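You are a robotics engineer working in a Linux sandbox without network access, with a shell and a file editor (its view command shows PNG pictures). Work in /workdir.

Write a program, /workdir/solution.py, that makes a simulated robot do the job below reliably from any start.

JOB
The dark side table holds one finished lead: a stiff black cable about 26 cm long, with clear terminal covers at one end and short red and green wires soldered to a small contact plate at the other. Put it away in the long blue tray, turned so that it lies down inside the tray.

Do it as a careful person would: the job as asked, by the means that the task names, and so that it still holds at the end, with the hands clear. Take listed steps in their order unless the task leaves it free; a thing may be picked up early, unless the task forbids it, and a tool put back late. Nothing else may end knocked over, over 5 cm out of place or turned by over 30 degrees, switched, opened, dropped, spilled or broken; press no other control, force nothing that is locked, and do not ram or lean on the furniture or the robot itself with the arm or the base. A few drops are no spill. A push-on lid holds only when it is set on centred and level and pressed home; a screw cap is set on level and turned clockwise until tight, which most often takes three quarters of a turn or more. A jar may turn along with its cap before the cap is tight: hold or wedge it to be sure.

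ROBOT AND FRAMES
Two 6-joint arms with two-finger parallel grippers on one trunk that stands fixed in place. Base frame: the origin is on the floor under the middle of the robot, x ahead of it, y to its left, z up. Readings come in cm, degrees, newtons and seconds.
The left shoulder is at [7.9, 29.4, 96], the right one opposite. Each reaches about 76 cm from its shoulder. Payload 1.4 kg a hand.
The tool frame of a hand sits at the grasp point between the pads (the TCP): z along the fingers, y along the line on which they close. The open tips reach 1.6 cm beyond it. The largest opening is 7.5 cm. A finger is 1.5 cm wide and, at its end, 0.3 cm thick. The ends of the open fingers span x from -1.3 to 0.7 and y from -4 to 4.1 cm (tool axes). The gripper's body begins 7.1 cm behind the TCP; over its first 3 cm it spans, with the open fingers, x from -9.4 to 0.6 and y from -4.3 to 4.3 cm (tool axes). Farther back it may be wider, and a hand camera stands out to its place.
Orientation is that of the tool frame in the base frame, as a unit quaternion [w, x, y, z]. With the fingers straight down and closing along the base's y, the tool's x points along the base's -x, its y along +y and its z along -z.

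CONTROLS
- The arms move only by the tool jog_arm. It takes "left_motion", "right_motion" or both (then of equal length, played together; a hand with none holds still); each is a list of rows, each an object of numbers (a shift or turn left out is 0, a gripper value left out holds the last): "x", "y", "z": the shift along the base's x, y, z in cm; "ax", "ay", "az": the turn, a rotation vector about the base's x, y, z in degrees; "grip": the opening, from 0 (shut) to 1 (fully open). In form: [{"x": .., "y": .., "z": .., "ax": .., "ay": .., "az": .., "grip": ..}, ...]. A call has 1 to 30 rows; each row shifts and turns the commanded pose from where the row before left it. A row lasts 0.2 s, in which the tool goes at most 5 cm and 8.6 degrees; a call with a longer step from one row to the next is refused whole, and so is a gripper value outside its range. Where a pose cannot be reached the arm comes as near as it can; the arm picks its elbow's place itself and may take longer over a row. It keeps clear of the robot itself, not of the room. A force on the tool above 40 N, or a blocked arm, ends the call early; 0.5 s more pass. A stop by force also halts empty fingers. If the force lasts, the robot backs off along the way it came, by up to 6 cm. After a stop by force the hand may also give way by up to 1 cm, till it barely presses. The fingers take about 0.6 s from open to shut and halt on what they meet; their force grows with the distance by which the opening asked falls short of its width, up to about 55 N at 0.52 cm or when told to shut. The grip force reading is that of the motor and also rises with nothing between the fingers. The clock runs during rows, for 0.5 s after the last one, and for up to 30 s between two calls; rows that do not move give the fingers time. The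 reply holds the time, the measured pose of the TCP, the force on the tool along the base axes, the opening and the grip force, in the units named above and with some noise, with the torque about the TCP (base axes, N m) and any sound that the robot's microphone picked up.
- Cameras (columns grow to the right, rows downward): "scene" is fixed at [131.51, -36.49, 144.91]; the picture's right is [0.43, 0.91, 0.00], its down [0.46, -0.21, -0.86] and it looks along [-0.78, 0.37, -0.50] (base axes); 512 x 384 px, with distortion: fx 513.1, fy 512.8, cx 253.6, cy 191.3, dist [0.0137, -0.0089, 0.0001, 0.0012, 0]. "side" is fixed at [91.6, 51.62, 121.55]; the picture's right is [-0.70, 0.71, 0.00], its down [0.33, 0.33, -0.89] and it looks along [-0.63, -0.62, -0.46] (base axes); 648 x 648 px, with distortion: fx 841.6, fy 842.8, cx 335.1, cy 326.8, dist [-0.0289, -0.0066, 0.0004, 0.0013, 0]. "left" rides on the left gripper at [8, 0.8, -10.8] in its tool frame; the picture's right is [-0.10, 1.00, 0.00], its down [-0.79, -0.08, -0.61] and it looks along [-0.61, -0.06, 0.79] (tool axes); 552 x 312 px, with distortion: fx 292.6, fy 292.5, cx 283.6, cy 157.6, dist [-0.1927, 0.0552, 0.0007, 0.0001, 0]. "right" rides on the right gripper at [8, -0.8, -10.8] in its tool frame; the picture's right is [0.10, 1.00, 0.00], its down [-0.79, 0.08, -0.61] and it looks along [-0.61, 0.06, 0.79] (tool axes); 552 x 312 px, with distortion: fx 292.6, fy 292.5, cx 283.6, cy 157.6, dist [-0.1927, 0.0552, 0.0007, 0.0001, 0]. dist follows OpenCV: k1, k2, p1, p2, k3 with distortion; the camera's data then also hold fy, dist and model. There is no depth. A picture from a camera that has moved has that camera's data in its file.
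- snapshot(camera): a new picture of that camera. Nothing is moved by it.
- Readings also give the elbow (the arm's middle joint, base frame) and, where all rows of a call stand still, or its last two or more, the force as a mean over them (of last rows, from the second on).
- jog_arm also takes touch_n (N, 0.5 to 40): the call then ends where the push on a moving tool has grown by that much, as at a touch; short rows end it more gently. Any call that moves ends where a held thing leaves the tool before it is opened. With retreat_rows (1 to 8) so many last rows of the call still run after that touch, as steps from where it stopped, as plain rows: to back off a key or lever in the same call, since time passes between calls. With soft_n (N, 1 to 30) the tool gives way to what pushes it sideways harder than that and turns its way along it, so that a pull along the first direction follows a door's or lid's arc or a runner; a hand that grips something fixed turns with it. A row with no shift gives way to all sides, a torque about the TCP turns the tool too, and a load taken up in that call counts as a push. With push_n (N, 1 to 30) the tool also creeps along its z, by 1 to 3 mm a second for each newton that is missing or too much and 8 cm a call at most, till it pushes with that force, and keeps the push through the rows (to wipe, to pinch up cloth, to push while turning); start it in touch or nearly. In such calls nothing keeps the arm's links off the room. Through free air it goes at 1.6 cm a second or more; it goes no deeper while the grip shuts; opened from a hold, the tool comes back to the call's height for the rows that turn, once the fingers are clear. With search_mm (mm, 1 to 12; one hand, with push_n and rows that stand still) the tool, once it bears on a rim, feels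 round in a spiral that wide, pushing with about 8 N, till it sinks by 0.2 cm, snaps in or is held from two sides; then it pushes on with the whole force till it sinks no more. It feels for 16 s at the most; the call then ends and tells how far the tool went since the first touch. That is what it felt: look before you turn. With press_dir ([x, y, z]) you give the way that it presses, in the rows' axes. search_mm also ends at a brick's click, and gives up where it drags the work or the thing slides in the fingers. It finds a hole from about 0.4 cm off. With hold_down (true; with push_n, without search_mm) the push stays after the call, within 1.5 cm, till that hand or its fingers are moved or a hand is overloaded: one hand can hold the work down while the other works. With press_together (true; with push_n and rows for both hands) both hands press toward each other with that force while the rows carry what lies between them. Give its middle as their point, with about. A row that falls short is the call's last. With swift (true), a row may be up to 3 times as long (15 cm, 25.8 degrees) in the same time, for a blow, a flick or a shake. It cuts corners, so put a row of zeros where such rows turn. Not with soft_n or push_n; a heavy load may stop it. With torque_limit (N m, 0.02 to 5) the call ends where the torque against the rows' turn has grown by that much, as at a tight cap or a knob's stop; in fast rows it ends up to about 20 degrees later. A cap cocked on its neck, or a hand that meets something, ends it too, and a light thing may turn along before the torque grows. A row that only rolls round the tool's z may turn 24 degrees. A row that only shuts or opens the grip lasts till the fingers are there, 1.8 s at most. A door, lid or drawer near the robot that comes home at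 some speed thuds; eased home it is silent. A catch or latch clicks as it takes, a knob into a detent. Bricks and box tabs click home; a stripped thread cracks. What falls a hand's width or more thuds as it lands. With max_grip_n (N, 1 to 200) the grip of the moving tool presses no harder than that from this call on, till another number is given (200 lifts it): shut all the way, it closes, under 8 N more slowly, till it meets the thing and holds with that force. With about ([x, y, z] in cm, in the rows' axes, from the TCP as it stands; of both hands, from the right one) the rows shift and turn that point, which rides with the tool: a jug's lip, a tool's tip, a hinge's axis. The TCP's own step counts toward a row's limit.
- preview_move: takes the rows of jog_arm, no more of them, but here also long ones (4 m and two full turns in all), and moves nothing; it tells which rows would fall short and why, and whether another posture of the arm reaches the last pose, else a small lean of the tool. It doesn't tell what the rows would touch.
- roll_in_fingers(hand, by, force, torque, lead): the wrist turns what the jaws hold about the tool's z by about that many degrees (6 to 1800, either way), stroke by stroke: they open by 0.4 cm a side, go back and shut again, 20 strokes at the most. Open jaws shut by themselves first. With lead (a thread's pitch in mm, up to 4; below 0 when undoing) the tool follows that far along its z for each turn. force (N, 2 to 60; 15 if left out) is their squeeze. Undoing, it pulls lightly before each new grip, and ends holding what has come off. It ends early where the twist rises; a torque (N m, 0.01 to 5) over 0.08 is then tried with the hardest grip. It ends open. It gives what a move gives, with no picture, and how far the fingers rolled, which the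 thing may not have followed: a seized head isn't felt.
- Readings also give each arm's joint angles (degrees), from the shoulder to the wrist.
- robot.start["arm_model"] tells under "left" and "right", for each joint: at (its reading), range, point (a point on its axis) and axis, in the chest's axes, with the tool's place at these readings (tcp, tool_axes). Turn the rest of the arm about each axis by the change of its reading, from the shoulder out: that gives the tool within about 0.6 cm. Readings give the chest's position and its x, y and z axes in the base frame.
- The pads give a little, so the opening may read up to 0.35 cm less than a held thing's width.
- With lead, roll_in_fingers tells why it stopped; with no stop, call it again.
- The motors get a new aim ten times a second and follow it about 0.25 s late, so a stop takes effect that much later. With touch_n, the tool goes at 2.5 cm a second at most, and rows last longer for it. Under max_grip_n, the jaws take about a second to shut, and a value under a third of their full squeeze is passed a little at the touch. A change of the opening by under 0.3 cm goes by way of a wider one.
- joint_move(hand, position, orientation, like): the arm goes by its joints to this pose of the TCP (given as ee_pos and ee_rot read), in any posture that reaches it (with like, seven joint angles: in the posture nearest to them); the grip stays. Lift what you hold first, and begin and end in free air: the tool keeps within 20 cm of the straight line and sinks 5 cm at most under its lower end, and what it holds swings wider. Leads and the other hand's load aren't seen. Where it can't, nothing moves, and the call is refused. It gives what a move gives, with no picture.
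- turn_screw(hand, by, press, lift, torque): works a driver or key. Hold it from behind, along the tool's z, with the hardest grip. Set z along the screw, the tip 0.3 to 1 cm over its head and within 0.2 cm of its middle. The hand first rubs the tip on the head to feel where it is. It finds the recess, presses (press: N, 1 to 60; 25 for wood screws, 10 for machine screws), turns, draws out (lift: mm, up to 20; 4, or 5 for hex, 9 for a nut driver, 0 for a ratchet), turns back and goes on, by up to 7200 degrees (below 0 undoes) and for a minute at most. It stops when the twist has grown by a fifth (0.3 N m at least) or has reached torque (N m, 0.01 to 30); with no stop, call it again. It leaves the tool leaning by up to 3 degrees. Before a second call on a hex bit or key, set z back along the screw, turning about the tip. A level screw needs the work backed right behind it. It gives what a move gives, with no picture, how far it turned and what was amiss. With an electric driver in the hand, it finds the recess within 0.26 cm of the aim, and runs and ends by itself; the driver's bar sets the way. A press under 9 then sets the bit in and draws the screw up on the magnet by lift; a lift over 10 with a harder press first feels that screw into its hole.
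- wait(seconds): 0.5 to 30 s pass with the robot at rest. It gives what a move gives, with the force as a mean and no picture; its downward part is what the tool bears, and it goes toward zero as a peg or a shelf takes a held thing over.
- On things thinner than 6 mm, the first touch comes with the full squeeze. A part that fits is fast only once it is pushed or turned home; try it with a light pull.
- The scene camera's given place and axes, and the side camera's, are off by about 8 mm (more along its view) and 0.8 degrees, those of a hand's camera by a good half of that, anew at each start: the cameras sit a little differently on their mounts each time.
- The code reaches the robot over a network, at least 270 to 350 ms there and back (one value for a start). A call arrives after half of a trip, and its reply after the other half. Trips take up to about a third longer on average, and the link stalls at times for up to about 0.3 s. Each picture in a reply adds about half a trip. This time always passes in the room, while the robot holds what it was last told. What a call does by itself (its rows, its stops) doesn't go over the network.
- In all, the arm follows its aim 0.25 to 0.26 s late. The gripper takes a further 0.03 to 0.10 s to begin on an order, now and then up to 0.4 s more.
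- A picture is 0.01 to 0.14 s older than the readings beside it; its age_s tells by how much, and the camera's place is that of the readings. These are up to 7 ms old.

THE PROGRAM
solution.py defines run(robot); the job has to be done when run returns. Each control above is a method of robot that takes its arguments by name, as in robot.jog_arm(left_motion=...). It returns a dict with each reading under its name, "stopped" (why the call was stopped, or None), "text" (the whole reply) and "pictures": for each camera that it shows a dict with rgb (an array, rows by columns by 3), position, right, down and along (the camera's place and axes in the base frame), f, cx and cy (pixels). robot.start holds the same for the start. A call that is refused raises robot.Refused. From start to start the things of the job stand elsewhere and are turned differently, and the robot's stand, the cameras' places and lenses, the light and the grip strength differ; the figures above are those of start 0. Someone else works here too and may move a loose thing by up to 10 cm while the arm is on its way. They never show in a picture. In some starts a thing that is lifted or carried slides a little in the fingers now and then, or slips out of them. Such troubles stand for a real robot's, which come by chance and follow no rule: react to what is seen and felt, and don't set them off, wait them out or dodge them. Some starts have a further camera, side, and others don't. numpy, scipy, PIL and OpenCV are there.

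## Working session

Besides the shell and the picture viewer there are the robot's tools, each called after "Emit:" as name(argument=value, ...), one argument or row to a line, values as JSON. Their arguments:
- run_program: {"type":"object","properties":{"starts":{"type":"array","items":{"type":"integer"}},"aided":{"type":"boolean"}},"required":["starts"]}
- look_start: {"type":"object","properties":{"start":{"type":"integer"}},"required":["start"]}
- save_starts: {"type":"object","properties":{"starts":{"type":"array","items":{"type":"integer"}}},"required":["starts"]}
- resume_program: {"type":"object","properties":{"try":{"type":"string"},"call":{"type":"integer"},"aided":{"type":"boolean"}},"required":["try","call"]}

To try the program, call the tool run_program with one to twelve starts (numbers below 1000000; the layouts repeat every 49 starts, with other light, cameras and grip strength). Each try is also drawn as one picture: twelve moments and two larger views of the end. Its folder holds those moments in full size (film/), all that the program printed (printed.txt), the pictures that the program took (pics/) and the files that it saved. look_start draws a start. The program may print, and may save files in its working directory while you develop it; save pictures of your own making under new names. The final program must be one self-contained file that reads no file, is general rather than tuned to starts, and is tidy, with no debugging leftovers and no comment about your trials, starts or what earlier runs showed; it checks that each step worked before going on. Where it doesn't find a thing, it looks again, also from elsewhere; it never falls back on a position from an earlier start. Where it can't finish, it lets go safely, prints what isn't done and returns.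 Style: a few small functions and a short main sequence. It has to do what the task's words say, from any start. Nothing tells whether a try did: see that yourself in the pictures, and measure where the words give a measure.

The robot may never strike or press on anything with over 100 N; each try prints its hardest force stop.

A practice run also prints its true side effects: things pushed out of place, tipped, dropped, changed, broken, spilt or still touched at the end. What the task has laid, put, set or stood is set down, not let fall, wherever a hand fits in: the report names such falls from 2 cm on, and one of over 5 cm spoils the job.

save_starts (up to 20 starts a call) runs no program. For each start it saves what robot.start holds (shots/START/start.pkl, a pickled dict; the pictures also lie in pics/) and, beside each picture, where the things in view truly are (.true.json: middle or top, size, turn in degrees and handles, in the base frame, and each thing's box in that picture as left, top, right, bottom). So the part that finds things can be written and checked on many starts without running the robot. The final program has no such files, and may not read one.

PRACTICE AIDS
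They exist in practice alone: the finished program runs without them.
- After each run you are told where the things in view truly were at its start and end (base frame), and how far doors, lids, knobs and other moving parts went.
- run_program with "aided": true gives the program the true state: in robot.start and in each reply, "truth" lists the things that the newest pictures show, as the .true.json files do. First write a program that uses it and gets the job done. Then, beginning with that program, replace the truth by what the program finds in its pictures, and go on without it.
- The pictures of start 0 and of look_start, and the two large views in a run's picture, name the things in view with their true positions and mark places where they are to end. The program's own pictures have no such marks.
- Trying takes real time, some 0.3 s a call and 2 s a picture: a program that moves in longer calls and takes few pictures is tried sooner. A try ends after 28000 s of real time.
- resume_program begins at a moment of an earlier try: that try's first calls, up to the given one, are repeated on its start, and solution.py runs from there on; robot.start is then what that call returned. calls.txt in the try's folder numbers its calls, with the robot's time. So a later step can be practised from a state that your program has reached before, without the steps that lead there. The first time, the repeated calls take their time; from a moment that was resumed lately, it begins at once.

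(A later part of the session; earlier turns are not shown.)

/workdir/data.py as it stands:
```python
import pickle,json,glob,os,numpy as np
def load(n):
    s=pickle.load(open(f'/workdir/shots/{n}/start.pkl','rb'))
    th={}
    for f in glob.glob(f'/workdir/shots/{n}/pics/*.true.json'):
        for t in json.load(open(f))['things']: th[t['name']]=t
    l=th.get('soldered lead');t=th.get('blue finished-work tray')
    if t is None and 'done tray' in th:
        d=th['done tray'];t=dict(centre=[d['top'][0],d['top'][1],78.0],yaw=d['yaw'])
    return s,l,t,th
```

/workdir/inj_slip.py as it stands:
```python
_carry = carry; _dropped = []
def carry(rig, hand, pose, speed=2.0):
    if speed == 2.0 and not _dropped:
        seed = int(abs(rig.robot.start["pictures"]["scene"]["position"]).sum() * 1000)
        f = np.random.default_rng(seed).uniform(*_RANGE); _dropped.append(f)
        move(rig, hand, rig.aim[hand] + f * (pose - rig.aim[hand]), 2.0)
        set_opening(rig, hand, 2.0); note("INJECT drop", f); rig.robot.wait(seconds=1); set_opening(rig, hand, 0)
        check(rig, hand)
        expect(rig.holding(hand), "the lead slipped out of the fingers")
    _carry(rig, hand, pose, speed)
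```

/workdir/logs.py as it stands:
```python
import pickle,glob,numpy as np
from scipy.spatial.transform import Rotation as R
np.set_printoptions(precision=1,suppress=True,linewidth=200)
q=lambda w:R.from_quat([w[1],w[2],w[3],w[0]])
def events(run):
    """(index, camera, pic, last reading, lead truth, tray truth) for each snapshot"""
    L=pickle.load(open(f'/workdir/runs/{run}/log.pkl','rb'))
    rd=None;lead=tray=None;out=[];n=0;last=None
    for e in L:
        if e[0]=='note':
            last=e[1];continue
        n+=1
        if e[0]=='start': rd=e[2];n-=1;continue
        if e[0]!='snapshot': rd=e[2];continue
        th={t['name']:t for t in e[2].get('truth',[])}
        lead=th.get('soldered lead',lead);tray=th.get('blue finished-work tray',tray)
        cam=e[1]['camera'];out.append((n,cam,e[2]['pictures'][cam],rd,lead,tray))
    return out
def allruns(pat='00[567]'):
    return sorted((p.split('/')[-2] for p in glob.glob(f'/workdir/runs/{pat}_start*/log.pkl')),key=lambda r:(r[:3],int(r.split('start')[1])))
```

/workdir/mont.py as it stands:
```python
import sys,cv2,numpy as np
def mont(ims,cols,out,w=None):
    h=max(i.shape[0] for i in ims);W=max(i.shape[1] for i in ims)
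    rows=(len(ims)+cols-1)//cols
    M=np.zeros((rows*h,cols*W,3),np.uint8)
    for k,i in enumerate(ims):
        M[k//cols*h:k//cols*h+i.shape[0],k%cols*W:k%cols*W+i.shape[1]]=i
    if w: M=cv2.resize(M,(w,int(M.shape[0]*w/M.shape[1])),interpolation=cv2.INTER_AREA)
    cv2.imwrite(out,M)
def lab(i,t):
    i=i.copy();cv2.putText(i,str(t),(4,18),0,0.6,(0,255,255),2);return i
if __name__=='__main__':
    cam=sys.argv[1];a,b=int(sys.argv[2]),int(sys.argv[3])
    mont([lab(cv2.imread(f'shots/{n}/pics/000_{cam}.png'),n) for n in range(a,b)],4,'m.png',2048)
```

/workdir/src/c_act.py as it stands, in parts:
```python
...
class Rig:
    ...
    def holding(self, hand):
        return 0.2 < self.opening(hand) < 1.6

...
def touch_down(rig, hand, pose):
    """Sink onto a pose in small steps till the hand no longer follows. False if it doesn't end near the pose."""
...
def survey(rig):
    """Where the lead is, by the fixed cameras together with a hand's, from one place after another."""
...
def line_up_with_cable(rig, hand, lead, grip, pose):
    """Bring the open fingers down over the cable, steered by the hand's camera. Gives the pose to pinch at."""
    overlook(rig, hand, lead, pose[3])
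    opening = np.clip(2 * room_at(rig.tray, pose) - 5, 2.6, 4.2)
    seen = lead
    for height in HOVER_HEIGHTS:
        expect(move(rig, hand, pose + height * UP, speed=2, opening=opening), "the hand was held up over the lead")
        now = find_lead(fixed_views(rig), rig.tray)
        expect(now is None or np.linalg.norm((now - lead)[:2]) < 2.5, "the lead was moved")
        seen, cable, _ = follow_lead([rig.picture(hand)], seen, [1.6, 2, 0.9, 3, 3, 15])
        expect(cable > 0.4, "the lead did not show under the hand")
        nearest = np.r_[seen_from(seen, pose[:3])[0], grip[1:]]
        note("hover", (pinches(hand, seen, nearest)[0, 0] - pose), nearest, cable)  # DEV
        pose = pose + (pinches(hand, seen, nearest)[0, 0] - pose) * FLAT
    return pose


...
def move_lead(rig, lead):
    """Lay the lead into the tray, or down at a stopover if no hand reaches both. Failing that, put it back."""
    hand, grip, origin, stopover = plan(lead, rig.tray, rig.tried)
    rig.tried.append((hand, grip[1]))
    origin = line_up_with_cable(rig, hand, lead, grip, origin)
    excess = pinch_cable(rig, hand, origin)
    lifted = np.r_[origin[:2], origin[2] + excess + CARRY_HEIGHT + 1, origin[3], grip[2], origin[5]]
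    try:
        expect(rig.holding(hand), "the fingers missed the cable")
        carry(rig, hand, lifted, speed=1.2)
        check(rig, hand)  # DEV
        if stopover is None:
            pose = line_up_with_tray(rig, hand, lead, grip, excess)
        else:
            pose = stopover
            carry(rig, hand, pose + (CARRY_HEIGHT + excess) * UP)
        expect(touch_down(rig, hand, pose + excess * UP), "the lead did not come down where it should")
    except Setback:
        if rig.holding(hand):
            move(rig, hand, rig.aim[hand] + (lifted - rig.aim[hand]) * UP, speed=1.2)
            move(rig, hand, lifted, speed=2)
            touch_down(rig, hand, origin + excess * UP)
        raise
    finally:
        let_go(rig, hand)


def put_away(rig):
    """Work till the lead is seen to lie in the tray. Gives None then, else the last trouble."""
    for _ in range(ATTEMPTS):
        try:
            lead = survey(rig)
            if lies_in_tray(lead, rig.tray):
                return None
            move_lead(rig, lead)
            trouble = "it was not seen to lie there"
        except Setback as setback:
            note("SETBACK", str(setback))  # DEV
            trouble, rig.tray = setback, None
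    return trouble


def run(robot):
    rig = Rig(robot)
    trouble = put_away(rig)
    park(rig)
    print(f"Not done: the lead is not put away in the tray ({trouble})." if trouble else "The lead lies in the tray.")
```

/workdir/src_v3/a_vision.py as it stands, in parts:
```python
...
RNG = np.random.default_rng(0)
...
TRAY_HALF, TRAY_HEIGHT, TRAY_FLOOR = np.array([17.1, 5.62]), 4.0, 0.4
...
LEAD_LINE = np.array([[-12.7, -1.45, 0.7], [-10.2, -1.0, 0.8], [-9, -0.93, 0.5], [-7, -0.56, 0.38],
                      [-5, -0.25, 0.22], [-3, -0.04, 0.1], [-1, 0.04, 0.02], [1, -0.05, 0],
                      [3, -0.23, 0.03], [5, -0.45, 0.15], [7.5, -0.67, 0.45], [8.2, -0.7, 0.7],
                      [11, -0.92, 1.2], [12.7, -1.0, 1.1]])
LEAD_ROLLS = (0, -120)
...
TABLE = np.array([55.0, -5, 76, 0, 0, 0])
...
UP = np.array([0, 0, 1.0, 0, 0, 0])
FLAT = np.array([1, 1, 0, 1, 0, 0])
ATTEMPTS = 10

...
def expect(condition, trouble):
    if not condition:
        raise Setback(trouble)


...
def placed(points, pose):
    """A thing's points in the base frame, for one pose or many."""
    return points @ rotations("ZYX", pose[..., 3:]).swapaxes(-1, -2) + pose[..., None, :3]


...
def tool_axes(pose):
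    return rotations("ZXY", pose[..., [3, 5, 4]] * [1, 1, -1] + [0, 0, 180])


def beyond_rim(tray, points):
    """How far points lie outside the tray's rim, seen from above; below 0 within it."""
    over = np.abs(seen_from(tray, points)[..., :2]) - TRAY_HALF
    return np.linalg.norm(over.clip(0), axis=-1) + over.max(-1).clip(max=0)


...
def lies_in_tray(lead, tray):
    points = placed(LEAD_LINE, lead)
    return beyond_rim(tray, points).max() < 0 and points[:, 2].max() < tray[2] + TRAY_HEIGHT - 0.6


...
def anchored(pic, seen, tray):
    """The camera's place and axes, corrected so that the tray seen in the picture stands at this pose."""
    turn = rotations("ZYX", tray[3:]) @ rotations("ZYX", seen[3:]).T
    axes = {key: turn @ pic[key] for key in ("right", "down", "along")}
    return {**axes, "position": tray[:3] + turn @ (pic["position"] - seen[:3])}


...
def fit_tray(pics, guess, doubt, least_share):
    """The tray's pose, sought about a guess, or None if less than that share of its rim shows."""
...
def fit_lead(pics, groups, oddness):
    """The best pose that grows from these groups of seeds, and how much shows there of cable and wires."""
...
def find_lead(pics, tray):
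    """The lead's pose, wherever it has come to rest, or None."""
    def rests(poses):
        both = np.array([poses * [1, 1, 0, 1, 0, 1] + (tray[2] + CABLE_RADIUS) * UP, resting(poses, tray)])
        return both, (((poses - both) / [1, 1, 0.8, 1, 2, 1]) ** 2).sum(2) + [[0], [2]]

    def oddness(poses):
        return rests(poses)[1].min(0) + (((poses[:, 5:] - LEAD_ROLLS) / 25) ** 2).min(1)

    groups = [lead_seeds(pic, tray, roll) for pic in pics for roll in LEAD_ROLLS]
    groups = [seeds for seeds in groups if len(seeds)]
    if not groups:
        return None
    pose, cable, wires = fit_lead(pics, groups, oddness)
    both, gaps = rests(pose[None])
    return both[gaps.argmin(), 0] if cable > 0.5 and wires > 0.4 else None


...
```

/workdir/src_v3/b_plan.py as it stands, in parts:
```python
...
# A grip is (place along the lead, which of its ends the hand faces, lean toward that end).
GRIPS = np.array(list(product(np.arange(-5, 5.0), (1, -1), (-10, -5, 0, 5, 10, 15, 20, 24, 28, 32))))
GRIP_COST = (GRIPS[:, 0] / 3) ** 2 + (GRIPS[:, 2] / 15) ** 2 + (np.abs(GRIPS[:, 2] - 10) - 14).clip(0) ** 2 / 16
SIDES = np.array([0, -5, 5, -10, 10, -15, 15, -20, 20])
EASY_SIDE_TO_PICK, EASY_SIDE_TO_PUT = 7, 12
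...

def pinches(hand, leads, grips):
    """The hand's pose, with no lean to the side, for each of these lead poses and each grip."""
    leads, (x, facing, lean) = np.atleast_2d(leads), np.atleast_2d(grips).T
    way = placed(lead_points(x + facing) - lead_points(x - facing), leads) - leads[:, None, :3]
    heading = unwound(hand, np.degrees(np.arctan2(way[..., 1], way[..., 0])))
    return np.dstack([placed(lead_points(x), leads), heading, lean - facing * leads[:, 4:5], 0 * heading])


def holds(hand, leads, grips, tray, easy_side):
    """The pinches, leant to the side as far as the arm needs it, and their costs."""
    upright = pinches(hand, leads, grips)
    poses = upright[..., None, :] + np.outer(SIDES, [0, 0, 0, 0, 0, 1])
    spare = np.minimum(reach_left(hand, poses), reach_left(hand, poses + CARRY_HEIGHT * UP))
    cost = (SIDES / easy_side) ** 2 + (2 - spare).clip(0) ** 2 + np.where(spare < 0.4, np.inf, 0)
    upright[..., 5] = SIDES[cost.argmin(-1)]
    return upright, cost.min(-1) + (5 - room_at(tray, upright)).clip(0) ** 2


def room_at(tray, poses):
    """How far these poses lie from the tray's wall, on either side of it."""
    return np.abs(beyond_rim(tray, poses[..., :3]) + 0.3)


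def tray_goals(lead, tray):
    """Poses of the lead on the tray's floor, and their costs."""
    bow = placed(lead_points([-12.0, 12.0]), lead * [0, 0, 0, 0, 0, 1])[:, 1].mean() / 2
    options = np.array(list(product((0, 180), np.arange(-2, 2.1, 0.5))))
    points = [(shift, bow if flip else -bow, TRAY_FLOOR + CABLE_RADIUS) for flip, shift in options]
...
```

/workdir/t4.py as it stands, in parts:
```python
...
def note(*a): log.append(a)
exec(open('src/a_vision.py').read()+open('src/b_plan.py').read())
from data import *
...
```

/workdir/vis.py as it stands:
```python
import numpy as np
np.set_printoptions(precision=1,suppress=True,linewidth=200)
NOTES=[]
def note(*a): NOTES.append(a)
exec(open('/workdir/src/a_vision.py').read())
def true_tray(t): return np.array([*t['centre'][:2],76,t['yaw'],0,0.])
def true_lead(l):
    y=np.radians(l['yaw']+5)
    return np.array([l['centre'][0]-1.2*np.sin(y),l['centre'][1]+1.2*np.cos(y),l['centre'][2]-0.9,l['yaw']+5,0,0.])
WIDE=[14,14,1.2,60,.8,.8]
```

```bash
cd /workdir && python3 -c "
from mont import *
p='runs/010_start37/pics/'
a=cv2.imread(p+'092_scene.png');b=cv2.imread(p+'093_right.png')
mont([cv2.resize(a[90:290,130:396],None,fx=3,fy=3,interpolation=cv2.INTER_CUBIC),cv2.resize(b[:,100:500],None,fx=2,fy=2,interpolation=cv2.INTER_CUBIC)],2,'m.png')"
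```

```text
(no output)
```

View /workdir/m.png

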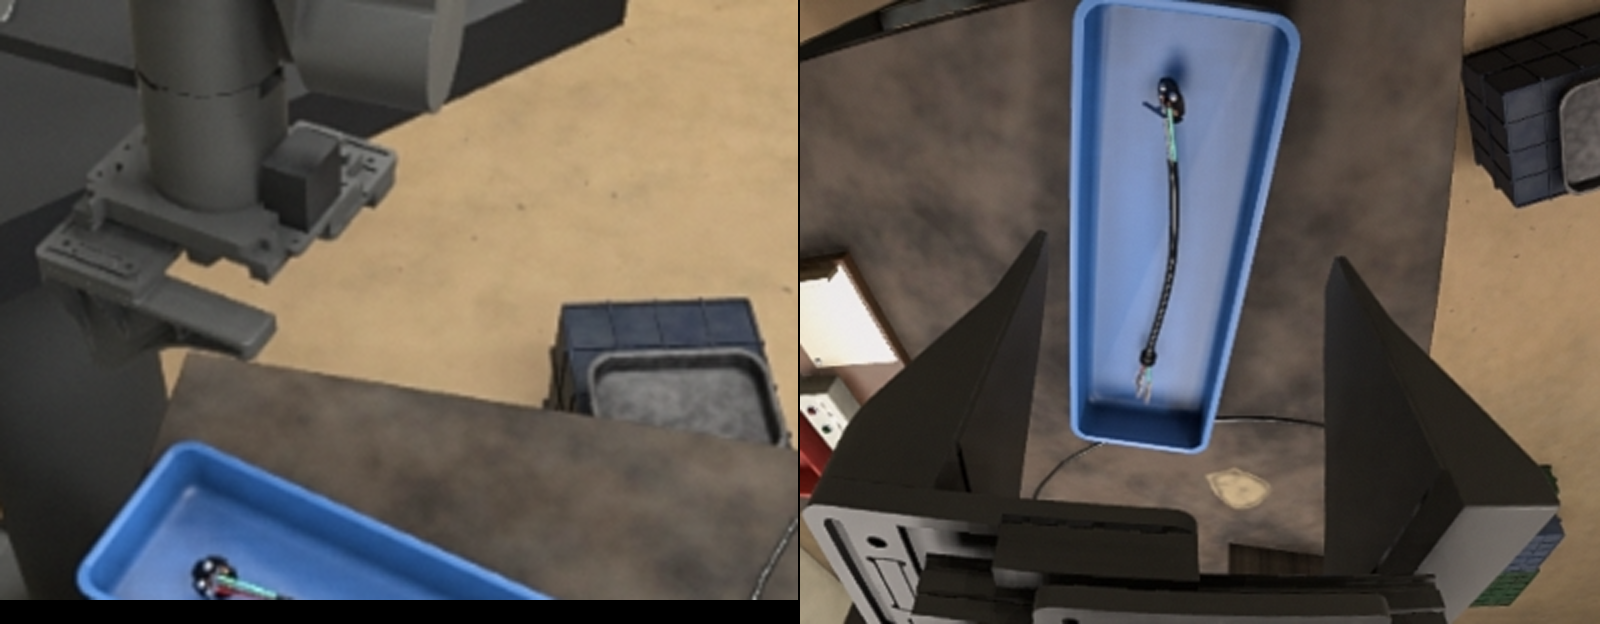

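Emit:
save_starts(
  starts=[1001,5230,17777,48213,90001,123456,250007,333334,512009,640321,777777,999001],
)

```text
shots/1001: start.pkl, pics/000_scene.true.json, pics/000_right.true.json, pics/000_left.true.json, pics/000_side.true.json
shots/5230: start.pkl, pics/000_scene.true.json, pics/000_right.true.json, pics/000_left.true.json, pics/000_side.true.json
shots/17777: start.pkl, pics/000_scene.true.json, pics/000_right.true.json, pics/000_left.true.json, pics/000_side.true.json
shots/48213: start.pkl, pics/000_scene.true.json, pics/000_right.true.json, pics/000_left.true.json, pics/000_side.true.json
shots/90001: start.pkl, pics/000_scene.true.json, pics/000_right.true.json, pics/000_left.true.json, pics/000_side.true.json
shots/123456: start.pkl, pics/000_scene.true.json, pics/000_right.true.json, pics/000_left.true.json, pics/000_side.true.json
shots/250007: start.pkl, pics/000_scene.true.json, pics/000_right.true.json, pics/000_left.true.json, pics/000_side.true.json
shots/333334: start.pkl, pics/000_scene.true.json, pics/000_right.true.json, pics/000_left.true.json, pics/000_side.true.json
shots/512009: start.pkl, pics/000_scene.true.json, pics/000_right.true.json, pics/000_left.true.json, pics/000_side.true.json
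shots/640321: start.pkl, pics/000_scene.true.json, pics/000_right.true.json, pics/000_left.true.json, pics/000_side.true.json
shots/777777: start.pkl, pics/000_scene.true.json, pics/000_right.true.json, pics/000_left.true.json, pics/000_side.true.json
shots/999001: start.pkl, pics/000_scene.true.json, pics/000_right.true.json, pics/000_left.true.json, pics/000_side.true.json
```

```bash
cd /workdir && for n in 1001 5230 17777 48213 90001 123456 250007 333334 512009 640321 777777 999001; do echo -n "$n: "; ls shots/$n/pics | grep png | tr '\n' ' '; echo; done; cat > prof.py <<'EOF'
from vis import *
from data import load
import cProfile,pstats
s,l,t,_=load(5);P=s['pictures']
a=fit_tray([P['scene']],TABLE,WIDE,0.5);tray=a*FLAT+76*UP
b=fit_tray([P['side']],tray,[2,2,1.5,1.5,1,1],0.3)
pics=[{**P['scene'],**anchored(P['scene'],a,tray)},{**P['side'],**anchored(P['side'],b,tray)}]
cProfile.run('find_lead(pics,tray)','p.out');pstats.Stats('p.out').sort_stats('tottime').print_stats(8)
EOF
OMP_NUM_THREADS=1 python3 prof.py | tail -16 | cut -c1-150
```

```text
1001: 000_left.png 000_right.png 000_scene.png 000_side.png 
5230: 000_left.png 000_right.png 000_scene.png 000_side.png 
17777: 000_left.png 000_right.png 000_scene.png 000_side.png 
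48213: 000_left.png 000_right.png 000_scene.png 000_side.png 
90001: 000_left.png 000_right.png 000_scene.png 000_side.png 
123456: 000_left.png 000_right.png 000_scene.png 000_side.png 
250007: 000_left.png 000_right.png 000_scene.png 000_side.png 
333334: 000_left.png 000_right.png 000_scene.png 000_side.png 
512009: 000_left.png 000_right.png 000_scene.png 000_side.png 
640321: 000_left.png 000_right.png 000_scene.png 000_side.png 
777777: 000_left.png 000_right.png 000_scene.png 000_side.png 
999001: 000_left.png 000_right.png 000_scene.png 000_side.png 
         264484 function calls in 5.631 seconds

   Ordered by: internal time
   List reduced from 135 to 8 due to restriction <8>

   ncalls  tottime  percall  cumtime  percall filename:lineno(function)
     1084    1.811    0.002    1.833    0.002 <string>:66(rotations)
      856    0.651    0.001    0.727    0.001 <string>:111(project)
      970    0.539    0.001    2.364    0.002 <string>:71(placed)
     5091    0.504    0.000    0.504    0.000 {method 'reduce' of 'numpy.ufunc' objects}
      856    0.422    0.000    3.617    0.004 <string>:152(across)
     4280    0.352    0.000    0.352    0.000 {remap}
      110    0.103    0.001    1.096    0.010 <string>:94(resting)
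      214    0.077    0.000    4.042    0.019 <string>:222(lead_evidence)
```

```bash
cd /workdir && cat > t8.py <<'EOF'
from vis import *
from logs import *
import sys,pickle
# best false fit inside an empty tray, and true fits at the end
for run in allruns('00[89]')[int(sys.argv[1])::2]:
    L=pickle.load(open(f'runs/{run}/log.pkl','rb'))
    notes=[e[1] for e in L if e[0]=='note']
    tray=[n for n in notes if n[0]=='survey'][0][2].copy()
    ev=events(run)
    k=[i for i,e in enumerate(ev) if e[1]=='right'][0]
    out=run
    for e in ev[k-2:k+1]:
        pic=e[2];seen=fit_tray([pic],tray,[3,3,1.5,3,3,3],0.3)
        pic={**pic,**anchored(pic,seen,tray)}
        loc=RNG.uniform(-1,1,(20000,6))*[4,4,0,15,0,60]+[0,0,.7,0,0,-60]
        seeds=np.c_[placed(loc[:,:3],tray),loc[:,3]+tray[3]+180*RNG.integers(2,size=20000),loc[:,4:]]
        odd=lambda p:((p[:,2]-76.7)/.8)**2+(p[:,4]/2)**2+(((p[:,5:]-LEAD_ROLLS)/25)**2).min(1)+100*(beyond_rim(tray,placed(LEAD_LINE,p)).max(1)>0)
        p,c,w=fit_lead([pic],[seeds],odd)
        out+=f' | {e[1]} {c:.2f} {w:.2f}'
    print(out,'  TRUE',[n for n in notes if n[0]=='lead fit'][-1][2],flush=True)
EOF
export OMP_NUM_THREADS=1; python3 t8.py 0 > o1.txt & python3 t8.py 1 > o2.txt; wait; cat o1.txt o2.txt
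```

```text
008_start3 | scene 0.24 0.00 | side 0.37 0.00 | right 0.90 0.00   TRUE [[98.0, 70.0, 28.0], [99.0, 98.0, 75.0], [99.0, 82.0, 31.0]]
008_start24 | scene 0.45 0.00 | side 0.61 0.00 | right 0.80 0.00   TRUE [[97.0, 72.0, 49.0], [38.0, 86.0, 59.0], [96.0, 84.0, 41.0]]
009_start124 | scene 0.71 0.00 | side 0.12 0.00 | right 0.86 0.00   TRUE [[84.0, 30.0, 72.0], [99.0, 92.0, 80.0], [98.0, 93.0, 45.0]]
009_start126 | scene 0.59 0.00 | side 0.25 0.00 | right 0.95 0.00   TRUE [[97.0, 52.0, 62.0], [21.0, 60.0, 72.0], [98.0, 74.0, 52.0]]
009_start128 | scene 0.35 0.00 | side 0.32 0.00 | right 0.90 0.00   TRUE [[96.0, 34.0, 38.0], [92.0, 63.0, 56.0], [99.0, 90.0, 56.0]]
009_start130 | scene 0.46 0.00 | side 0.42 0.00 | right 0.92 0.00   TRUE [[99.0, 68.0, 28.0], [100.0, 99.0, 64.0], [96.0, 64.0, 48.0]]
008_start23 | scene 0.20 0.00 | side 0.41 0.00 | right 0.94 0.00   TRUE [[96.0, 90.0, 35.0], [99.0, 97.0, 51.0], [96.0, 72.0, 42.0]]
008_start25 | scene 0.20 0.00 | side 0.59 0.00 | right 0.81 0.00   TRUE [[97.0, 84.0, 81.0], [13.0, 26.0, 49.0], [97.0, 83.0, 35.0]]
009_start125 | scene 0.37 0.00 | side 0.50 0.00 | right 0.91 0.00   TRUE [[99.0, 71.0, 49.0], [99.0, 98.0, 80.0], [98.0, 81.0, 48.0]]
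009_start127 | scene 0.29 0.00 | side 0.45 0.00 | right 0.93 0.00   TRUE [[99.0, 64.0, 66.0], [99.0, 59.0, 46.0], [97.0, 79.0, 47.0]]
009_start129 | scene 0.12 0.00 | side 0.14 0.02 | right 0.91 0.00   TRUE [[100.0, 96.0, 50.0], [8.0, 31.0, 23.0], [96.0, 68.0, 45.0]]
009_start131 | scene 0.22 0.00 | side 0.19 0.00 | right 0.90 0.00   TRUE [[99.0, 90.0, 42.0], [91.0, 89.0, 19.0], [95.0, 82.0, 47.0]]
```

```bash
cd /workdir && python3 - <<'EOF'
def sub(f,a,b):
    s=open(f).read();assert s.count(a)==1,(f,a,s.count(a));open(f,'w').write(s.replace(a,b))
V,P,A='src/a_vision.py','src/b_plan.py','src/c_act.py'
sub(V,'''    return both[gaps.argmin(), 0] if cable > 0.5 and wires > 0.4 else None
''','''    pose = both[gaps.argmin(), 0]
    return pose if cable > 0.5 and wires > (0.15 if lies_in_tray(pose, tray) else 0.4) else None
''')
sub(V,'''PALM = ''','''FINGER_EDGES = np.array([[0, 0, -1], [-1.2, 0, -1]])
PALM = ''')
sub(V,"ATTEMPTS = 10","ATTEMPTS = 8")
sub(P,'''GRIPS = np.array(list(product(np.arange(-5, 5.0), (1, -1), (-10, -5, 0, 5, 10, 15, 20, 24, 28, 32))))
GRIP_COST = (GRIPS[:, 0] / 3) ** 2 + (GRIPS[:, 2] / 15) ** 2 + (np.abs(GRIPS[:, 2] - 10) - 14).clip(0) ** 2 / 16
''','''GRIPS = np.array(list(product(np.arange(-7, 7.0), (1, -1), (-10, -5, 0, 5, 10, 15, 20, 24, 28, 32))))
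GRIP_COST = ((GRIPS[:, 0] / 3) ** 2 + (np.abs(GRIPS[:, 0] + 0.5) - 4.5).clip(0) ** 2
             + (GRIPS[:, 2] / 15) ** 2 + (np.abs(GRIPS[:, 2] - 10) - 14).clip(0) ** 2 / 16)
''')
sub(P,'''    cost = (SIDES / easy_side) ** 2 + (2 - spare).clip(0) ** 2 + np.where(spare < 0.4, np.inf, 0)
    upright[..., 5] = SIDES[cost.argmin(-1)]
    return upright, cost.min(-1) + (5 - room_at(tray, upright)).clip(0) ** 2


def room_at(tray, poses):
    """How far these poses lie from the tray's wall, on either side of it."""
    return np.abs(beyond_rim(tray, poses[..., :3]) + 0.3)
''','''    cost = (SIDES / easy_side) ** 2 + (2 - spare).clip(0) ** 2 + np.where(spare < 0.4, np.inf, 0)
    cost += 3 * (4.2 - room_at(tray, poses)).clip(0) ** 2
    upright[..., 5] = SIDES[cost.argmin(-1)]
    return upright, cost.min(-1)
''')
sub(P,'''def pinches(''','''def room_at(tray, poses):
    """How far from the tray's wall the fingers' middle passes its rim, with their tips on the ground."""
    edges = FINGER_EDGES @ tool_axes(poses).swapaxes(-1, -2)
    tips = beyond_rim(tray, poses[..., None, :3]) + 0.3
    shafts = beyond_rim(tray, poses[..., None, :3] + edges / edges[..., 2:] * TRAY_HEIGHT) + 0.3
    return np.minimum(shafts * np.sign(tips), np.abs(tips) + 1).min(-1)


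def pinches(''')
sub(A,"opening = np.clip(2 * room_at(rig.tray, pose) - 5, 2.6, 4.2)","opening = np.clip(2 * room_at(rig.tray, pose) - 5, 2.2, 4.2)")
sub(A,'''    """Work till the lead is seen to lie in the tray. Gives None then, else the last trouble."""
    for _ in range(ATTEMPTS):
        try:
            lead = survey(rig)
            if lies_in_tray(lead, rig.tray):
                return None
            move_lead(rig, lead)
            trouble = "it was not seen to lie there"
''','''    """Work till the lead has been set down in the tray and is seen there. Gives None then, else the trouble."""
    set_down = False
    for _ in range(ATTEMPTS):
        try:
            lead = survey(rig)
            if lies_in_tray(lead, rig.tray):
                if set_down:
                    return None
                if room_at(rig.tray, pinches("right", lead, GRIPS)).max() < 2.2:
                    return "it fell into the tray, too near the wall to be taken up again"
            set_down = False
            move_lead(rig, lead)
            set_down, trouble = True, "it was not seen to lie in the tray"
''')
sub(A,'''    print(f"Not done: the lead is not put away in the tray ({trouble})." if trouble else "The lead lies in the tray.")''',
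'''    print(f"Not done: laying the lead down in the tray; {trouble}." if trouble else "The lead lies in the tray.")''')
sub(A,'''        expect(touch_down(rig, hand, pose + excess * UP), "the lead did not come down where it should")
''','''        landed = touch_down(rig, hand, pose + excess * UP)
        expect(landed and rig.holding(hand), "the lead did not come down as it should")
''')
EOF
OMP_NUM_THREADS=1 python3 t4.py; python3 build.py dev inj_slip.py "_RANGE=(0.55,0.9); _NOSIDE=True"
```

```text
3 plan detour inf 11.3 left [ 0. -1. 10.] [ 53.2  13.8  76.3 -52.6  10.    0. ] [  52.8    4.1   76.3 -120.6   10.    10. ] 15.9 False
5 plan detour 17.1 14.5 left [-2.  1. 15.] [ 55.3  12.5  76.4 -13.7  15.    0. ] [52.6  8.6 76.4 41.3 15.   0. ] 15.3 False
16 plan detour inf 18.2 left [-1.  1.  5.] [ 50.5  18.4  76.3 -33.1   5.    0. ] [52.  13.  76.3 44.9  5.   0. ] 22.1 False
43 plan direct 12.1 12.1 right [ 4. -1. 28.] [ 52.   10.   76.4  99.7  28.  -15. ] [59.9 -8.6 76.8 33.7 28.   0. ] 17.5 False
45 plan detour inf 14.4 left [ 1. -1. 10.] [ 53.2  15.6  76.3 -38.9  10.    0. ] [ 55.    7.   76.3  41.1  10.  -10. ] 15.2 False
0 9 163
762 lines
```

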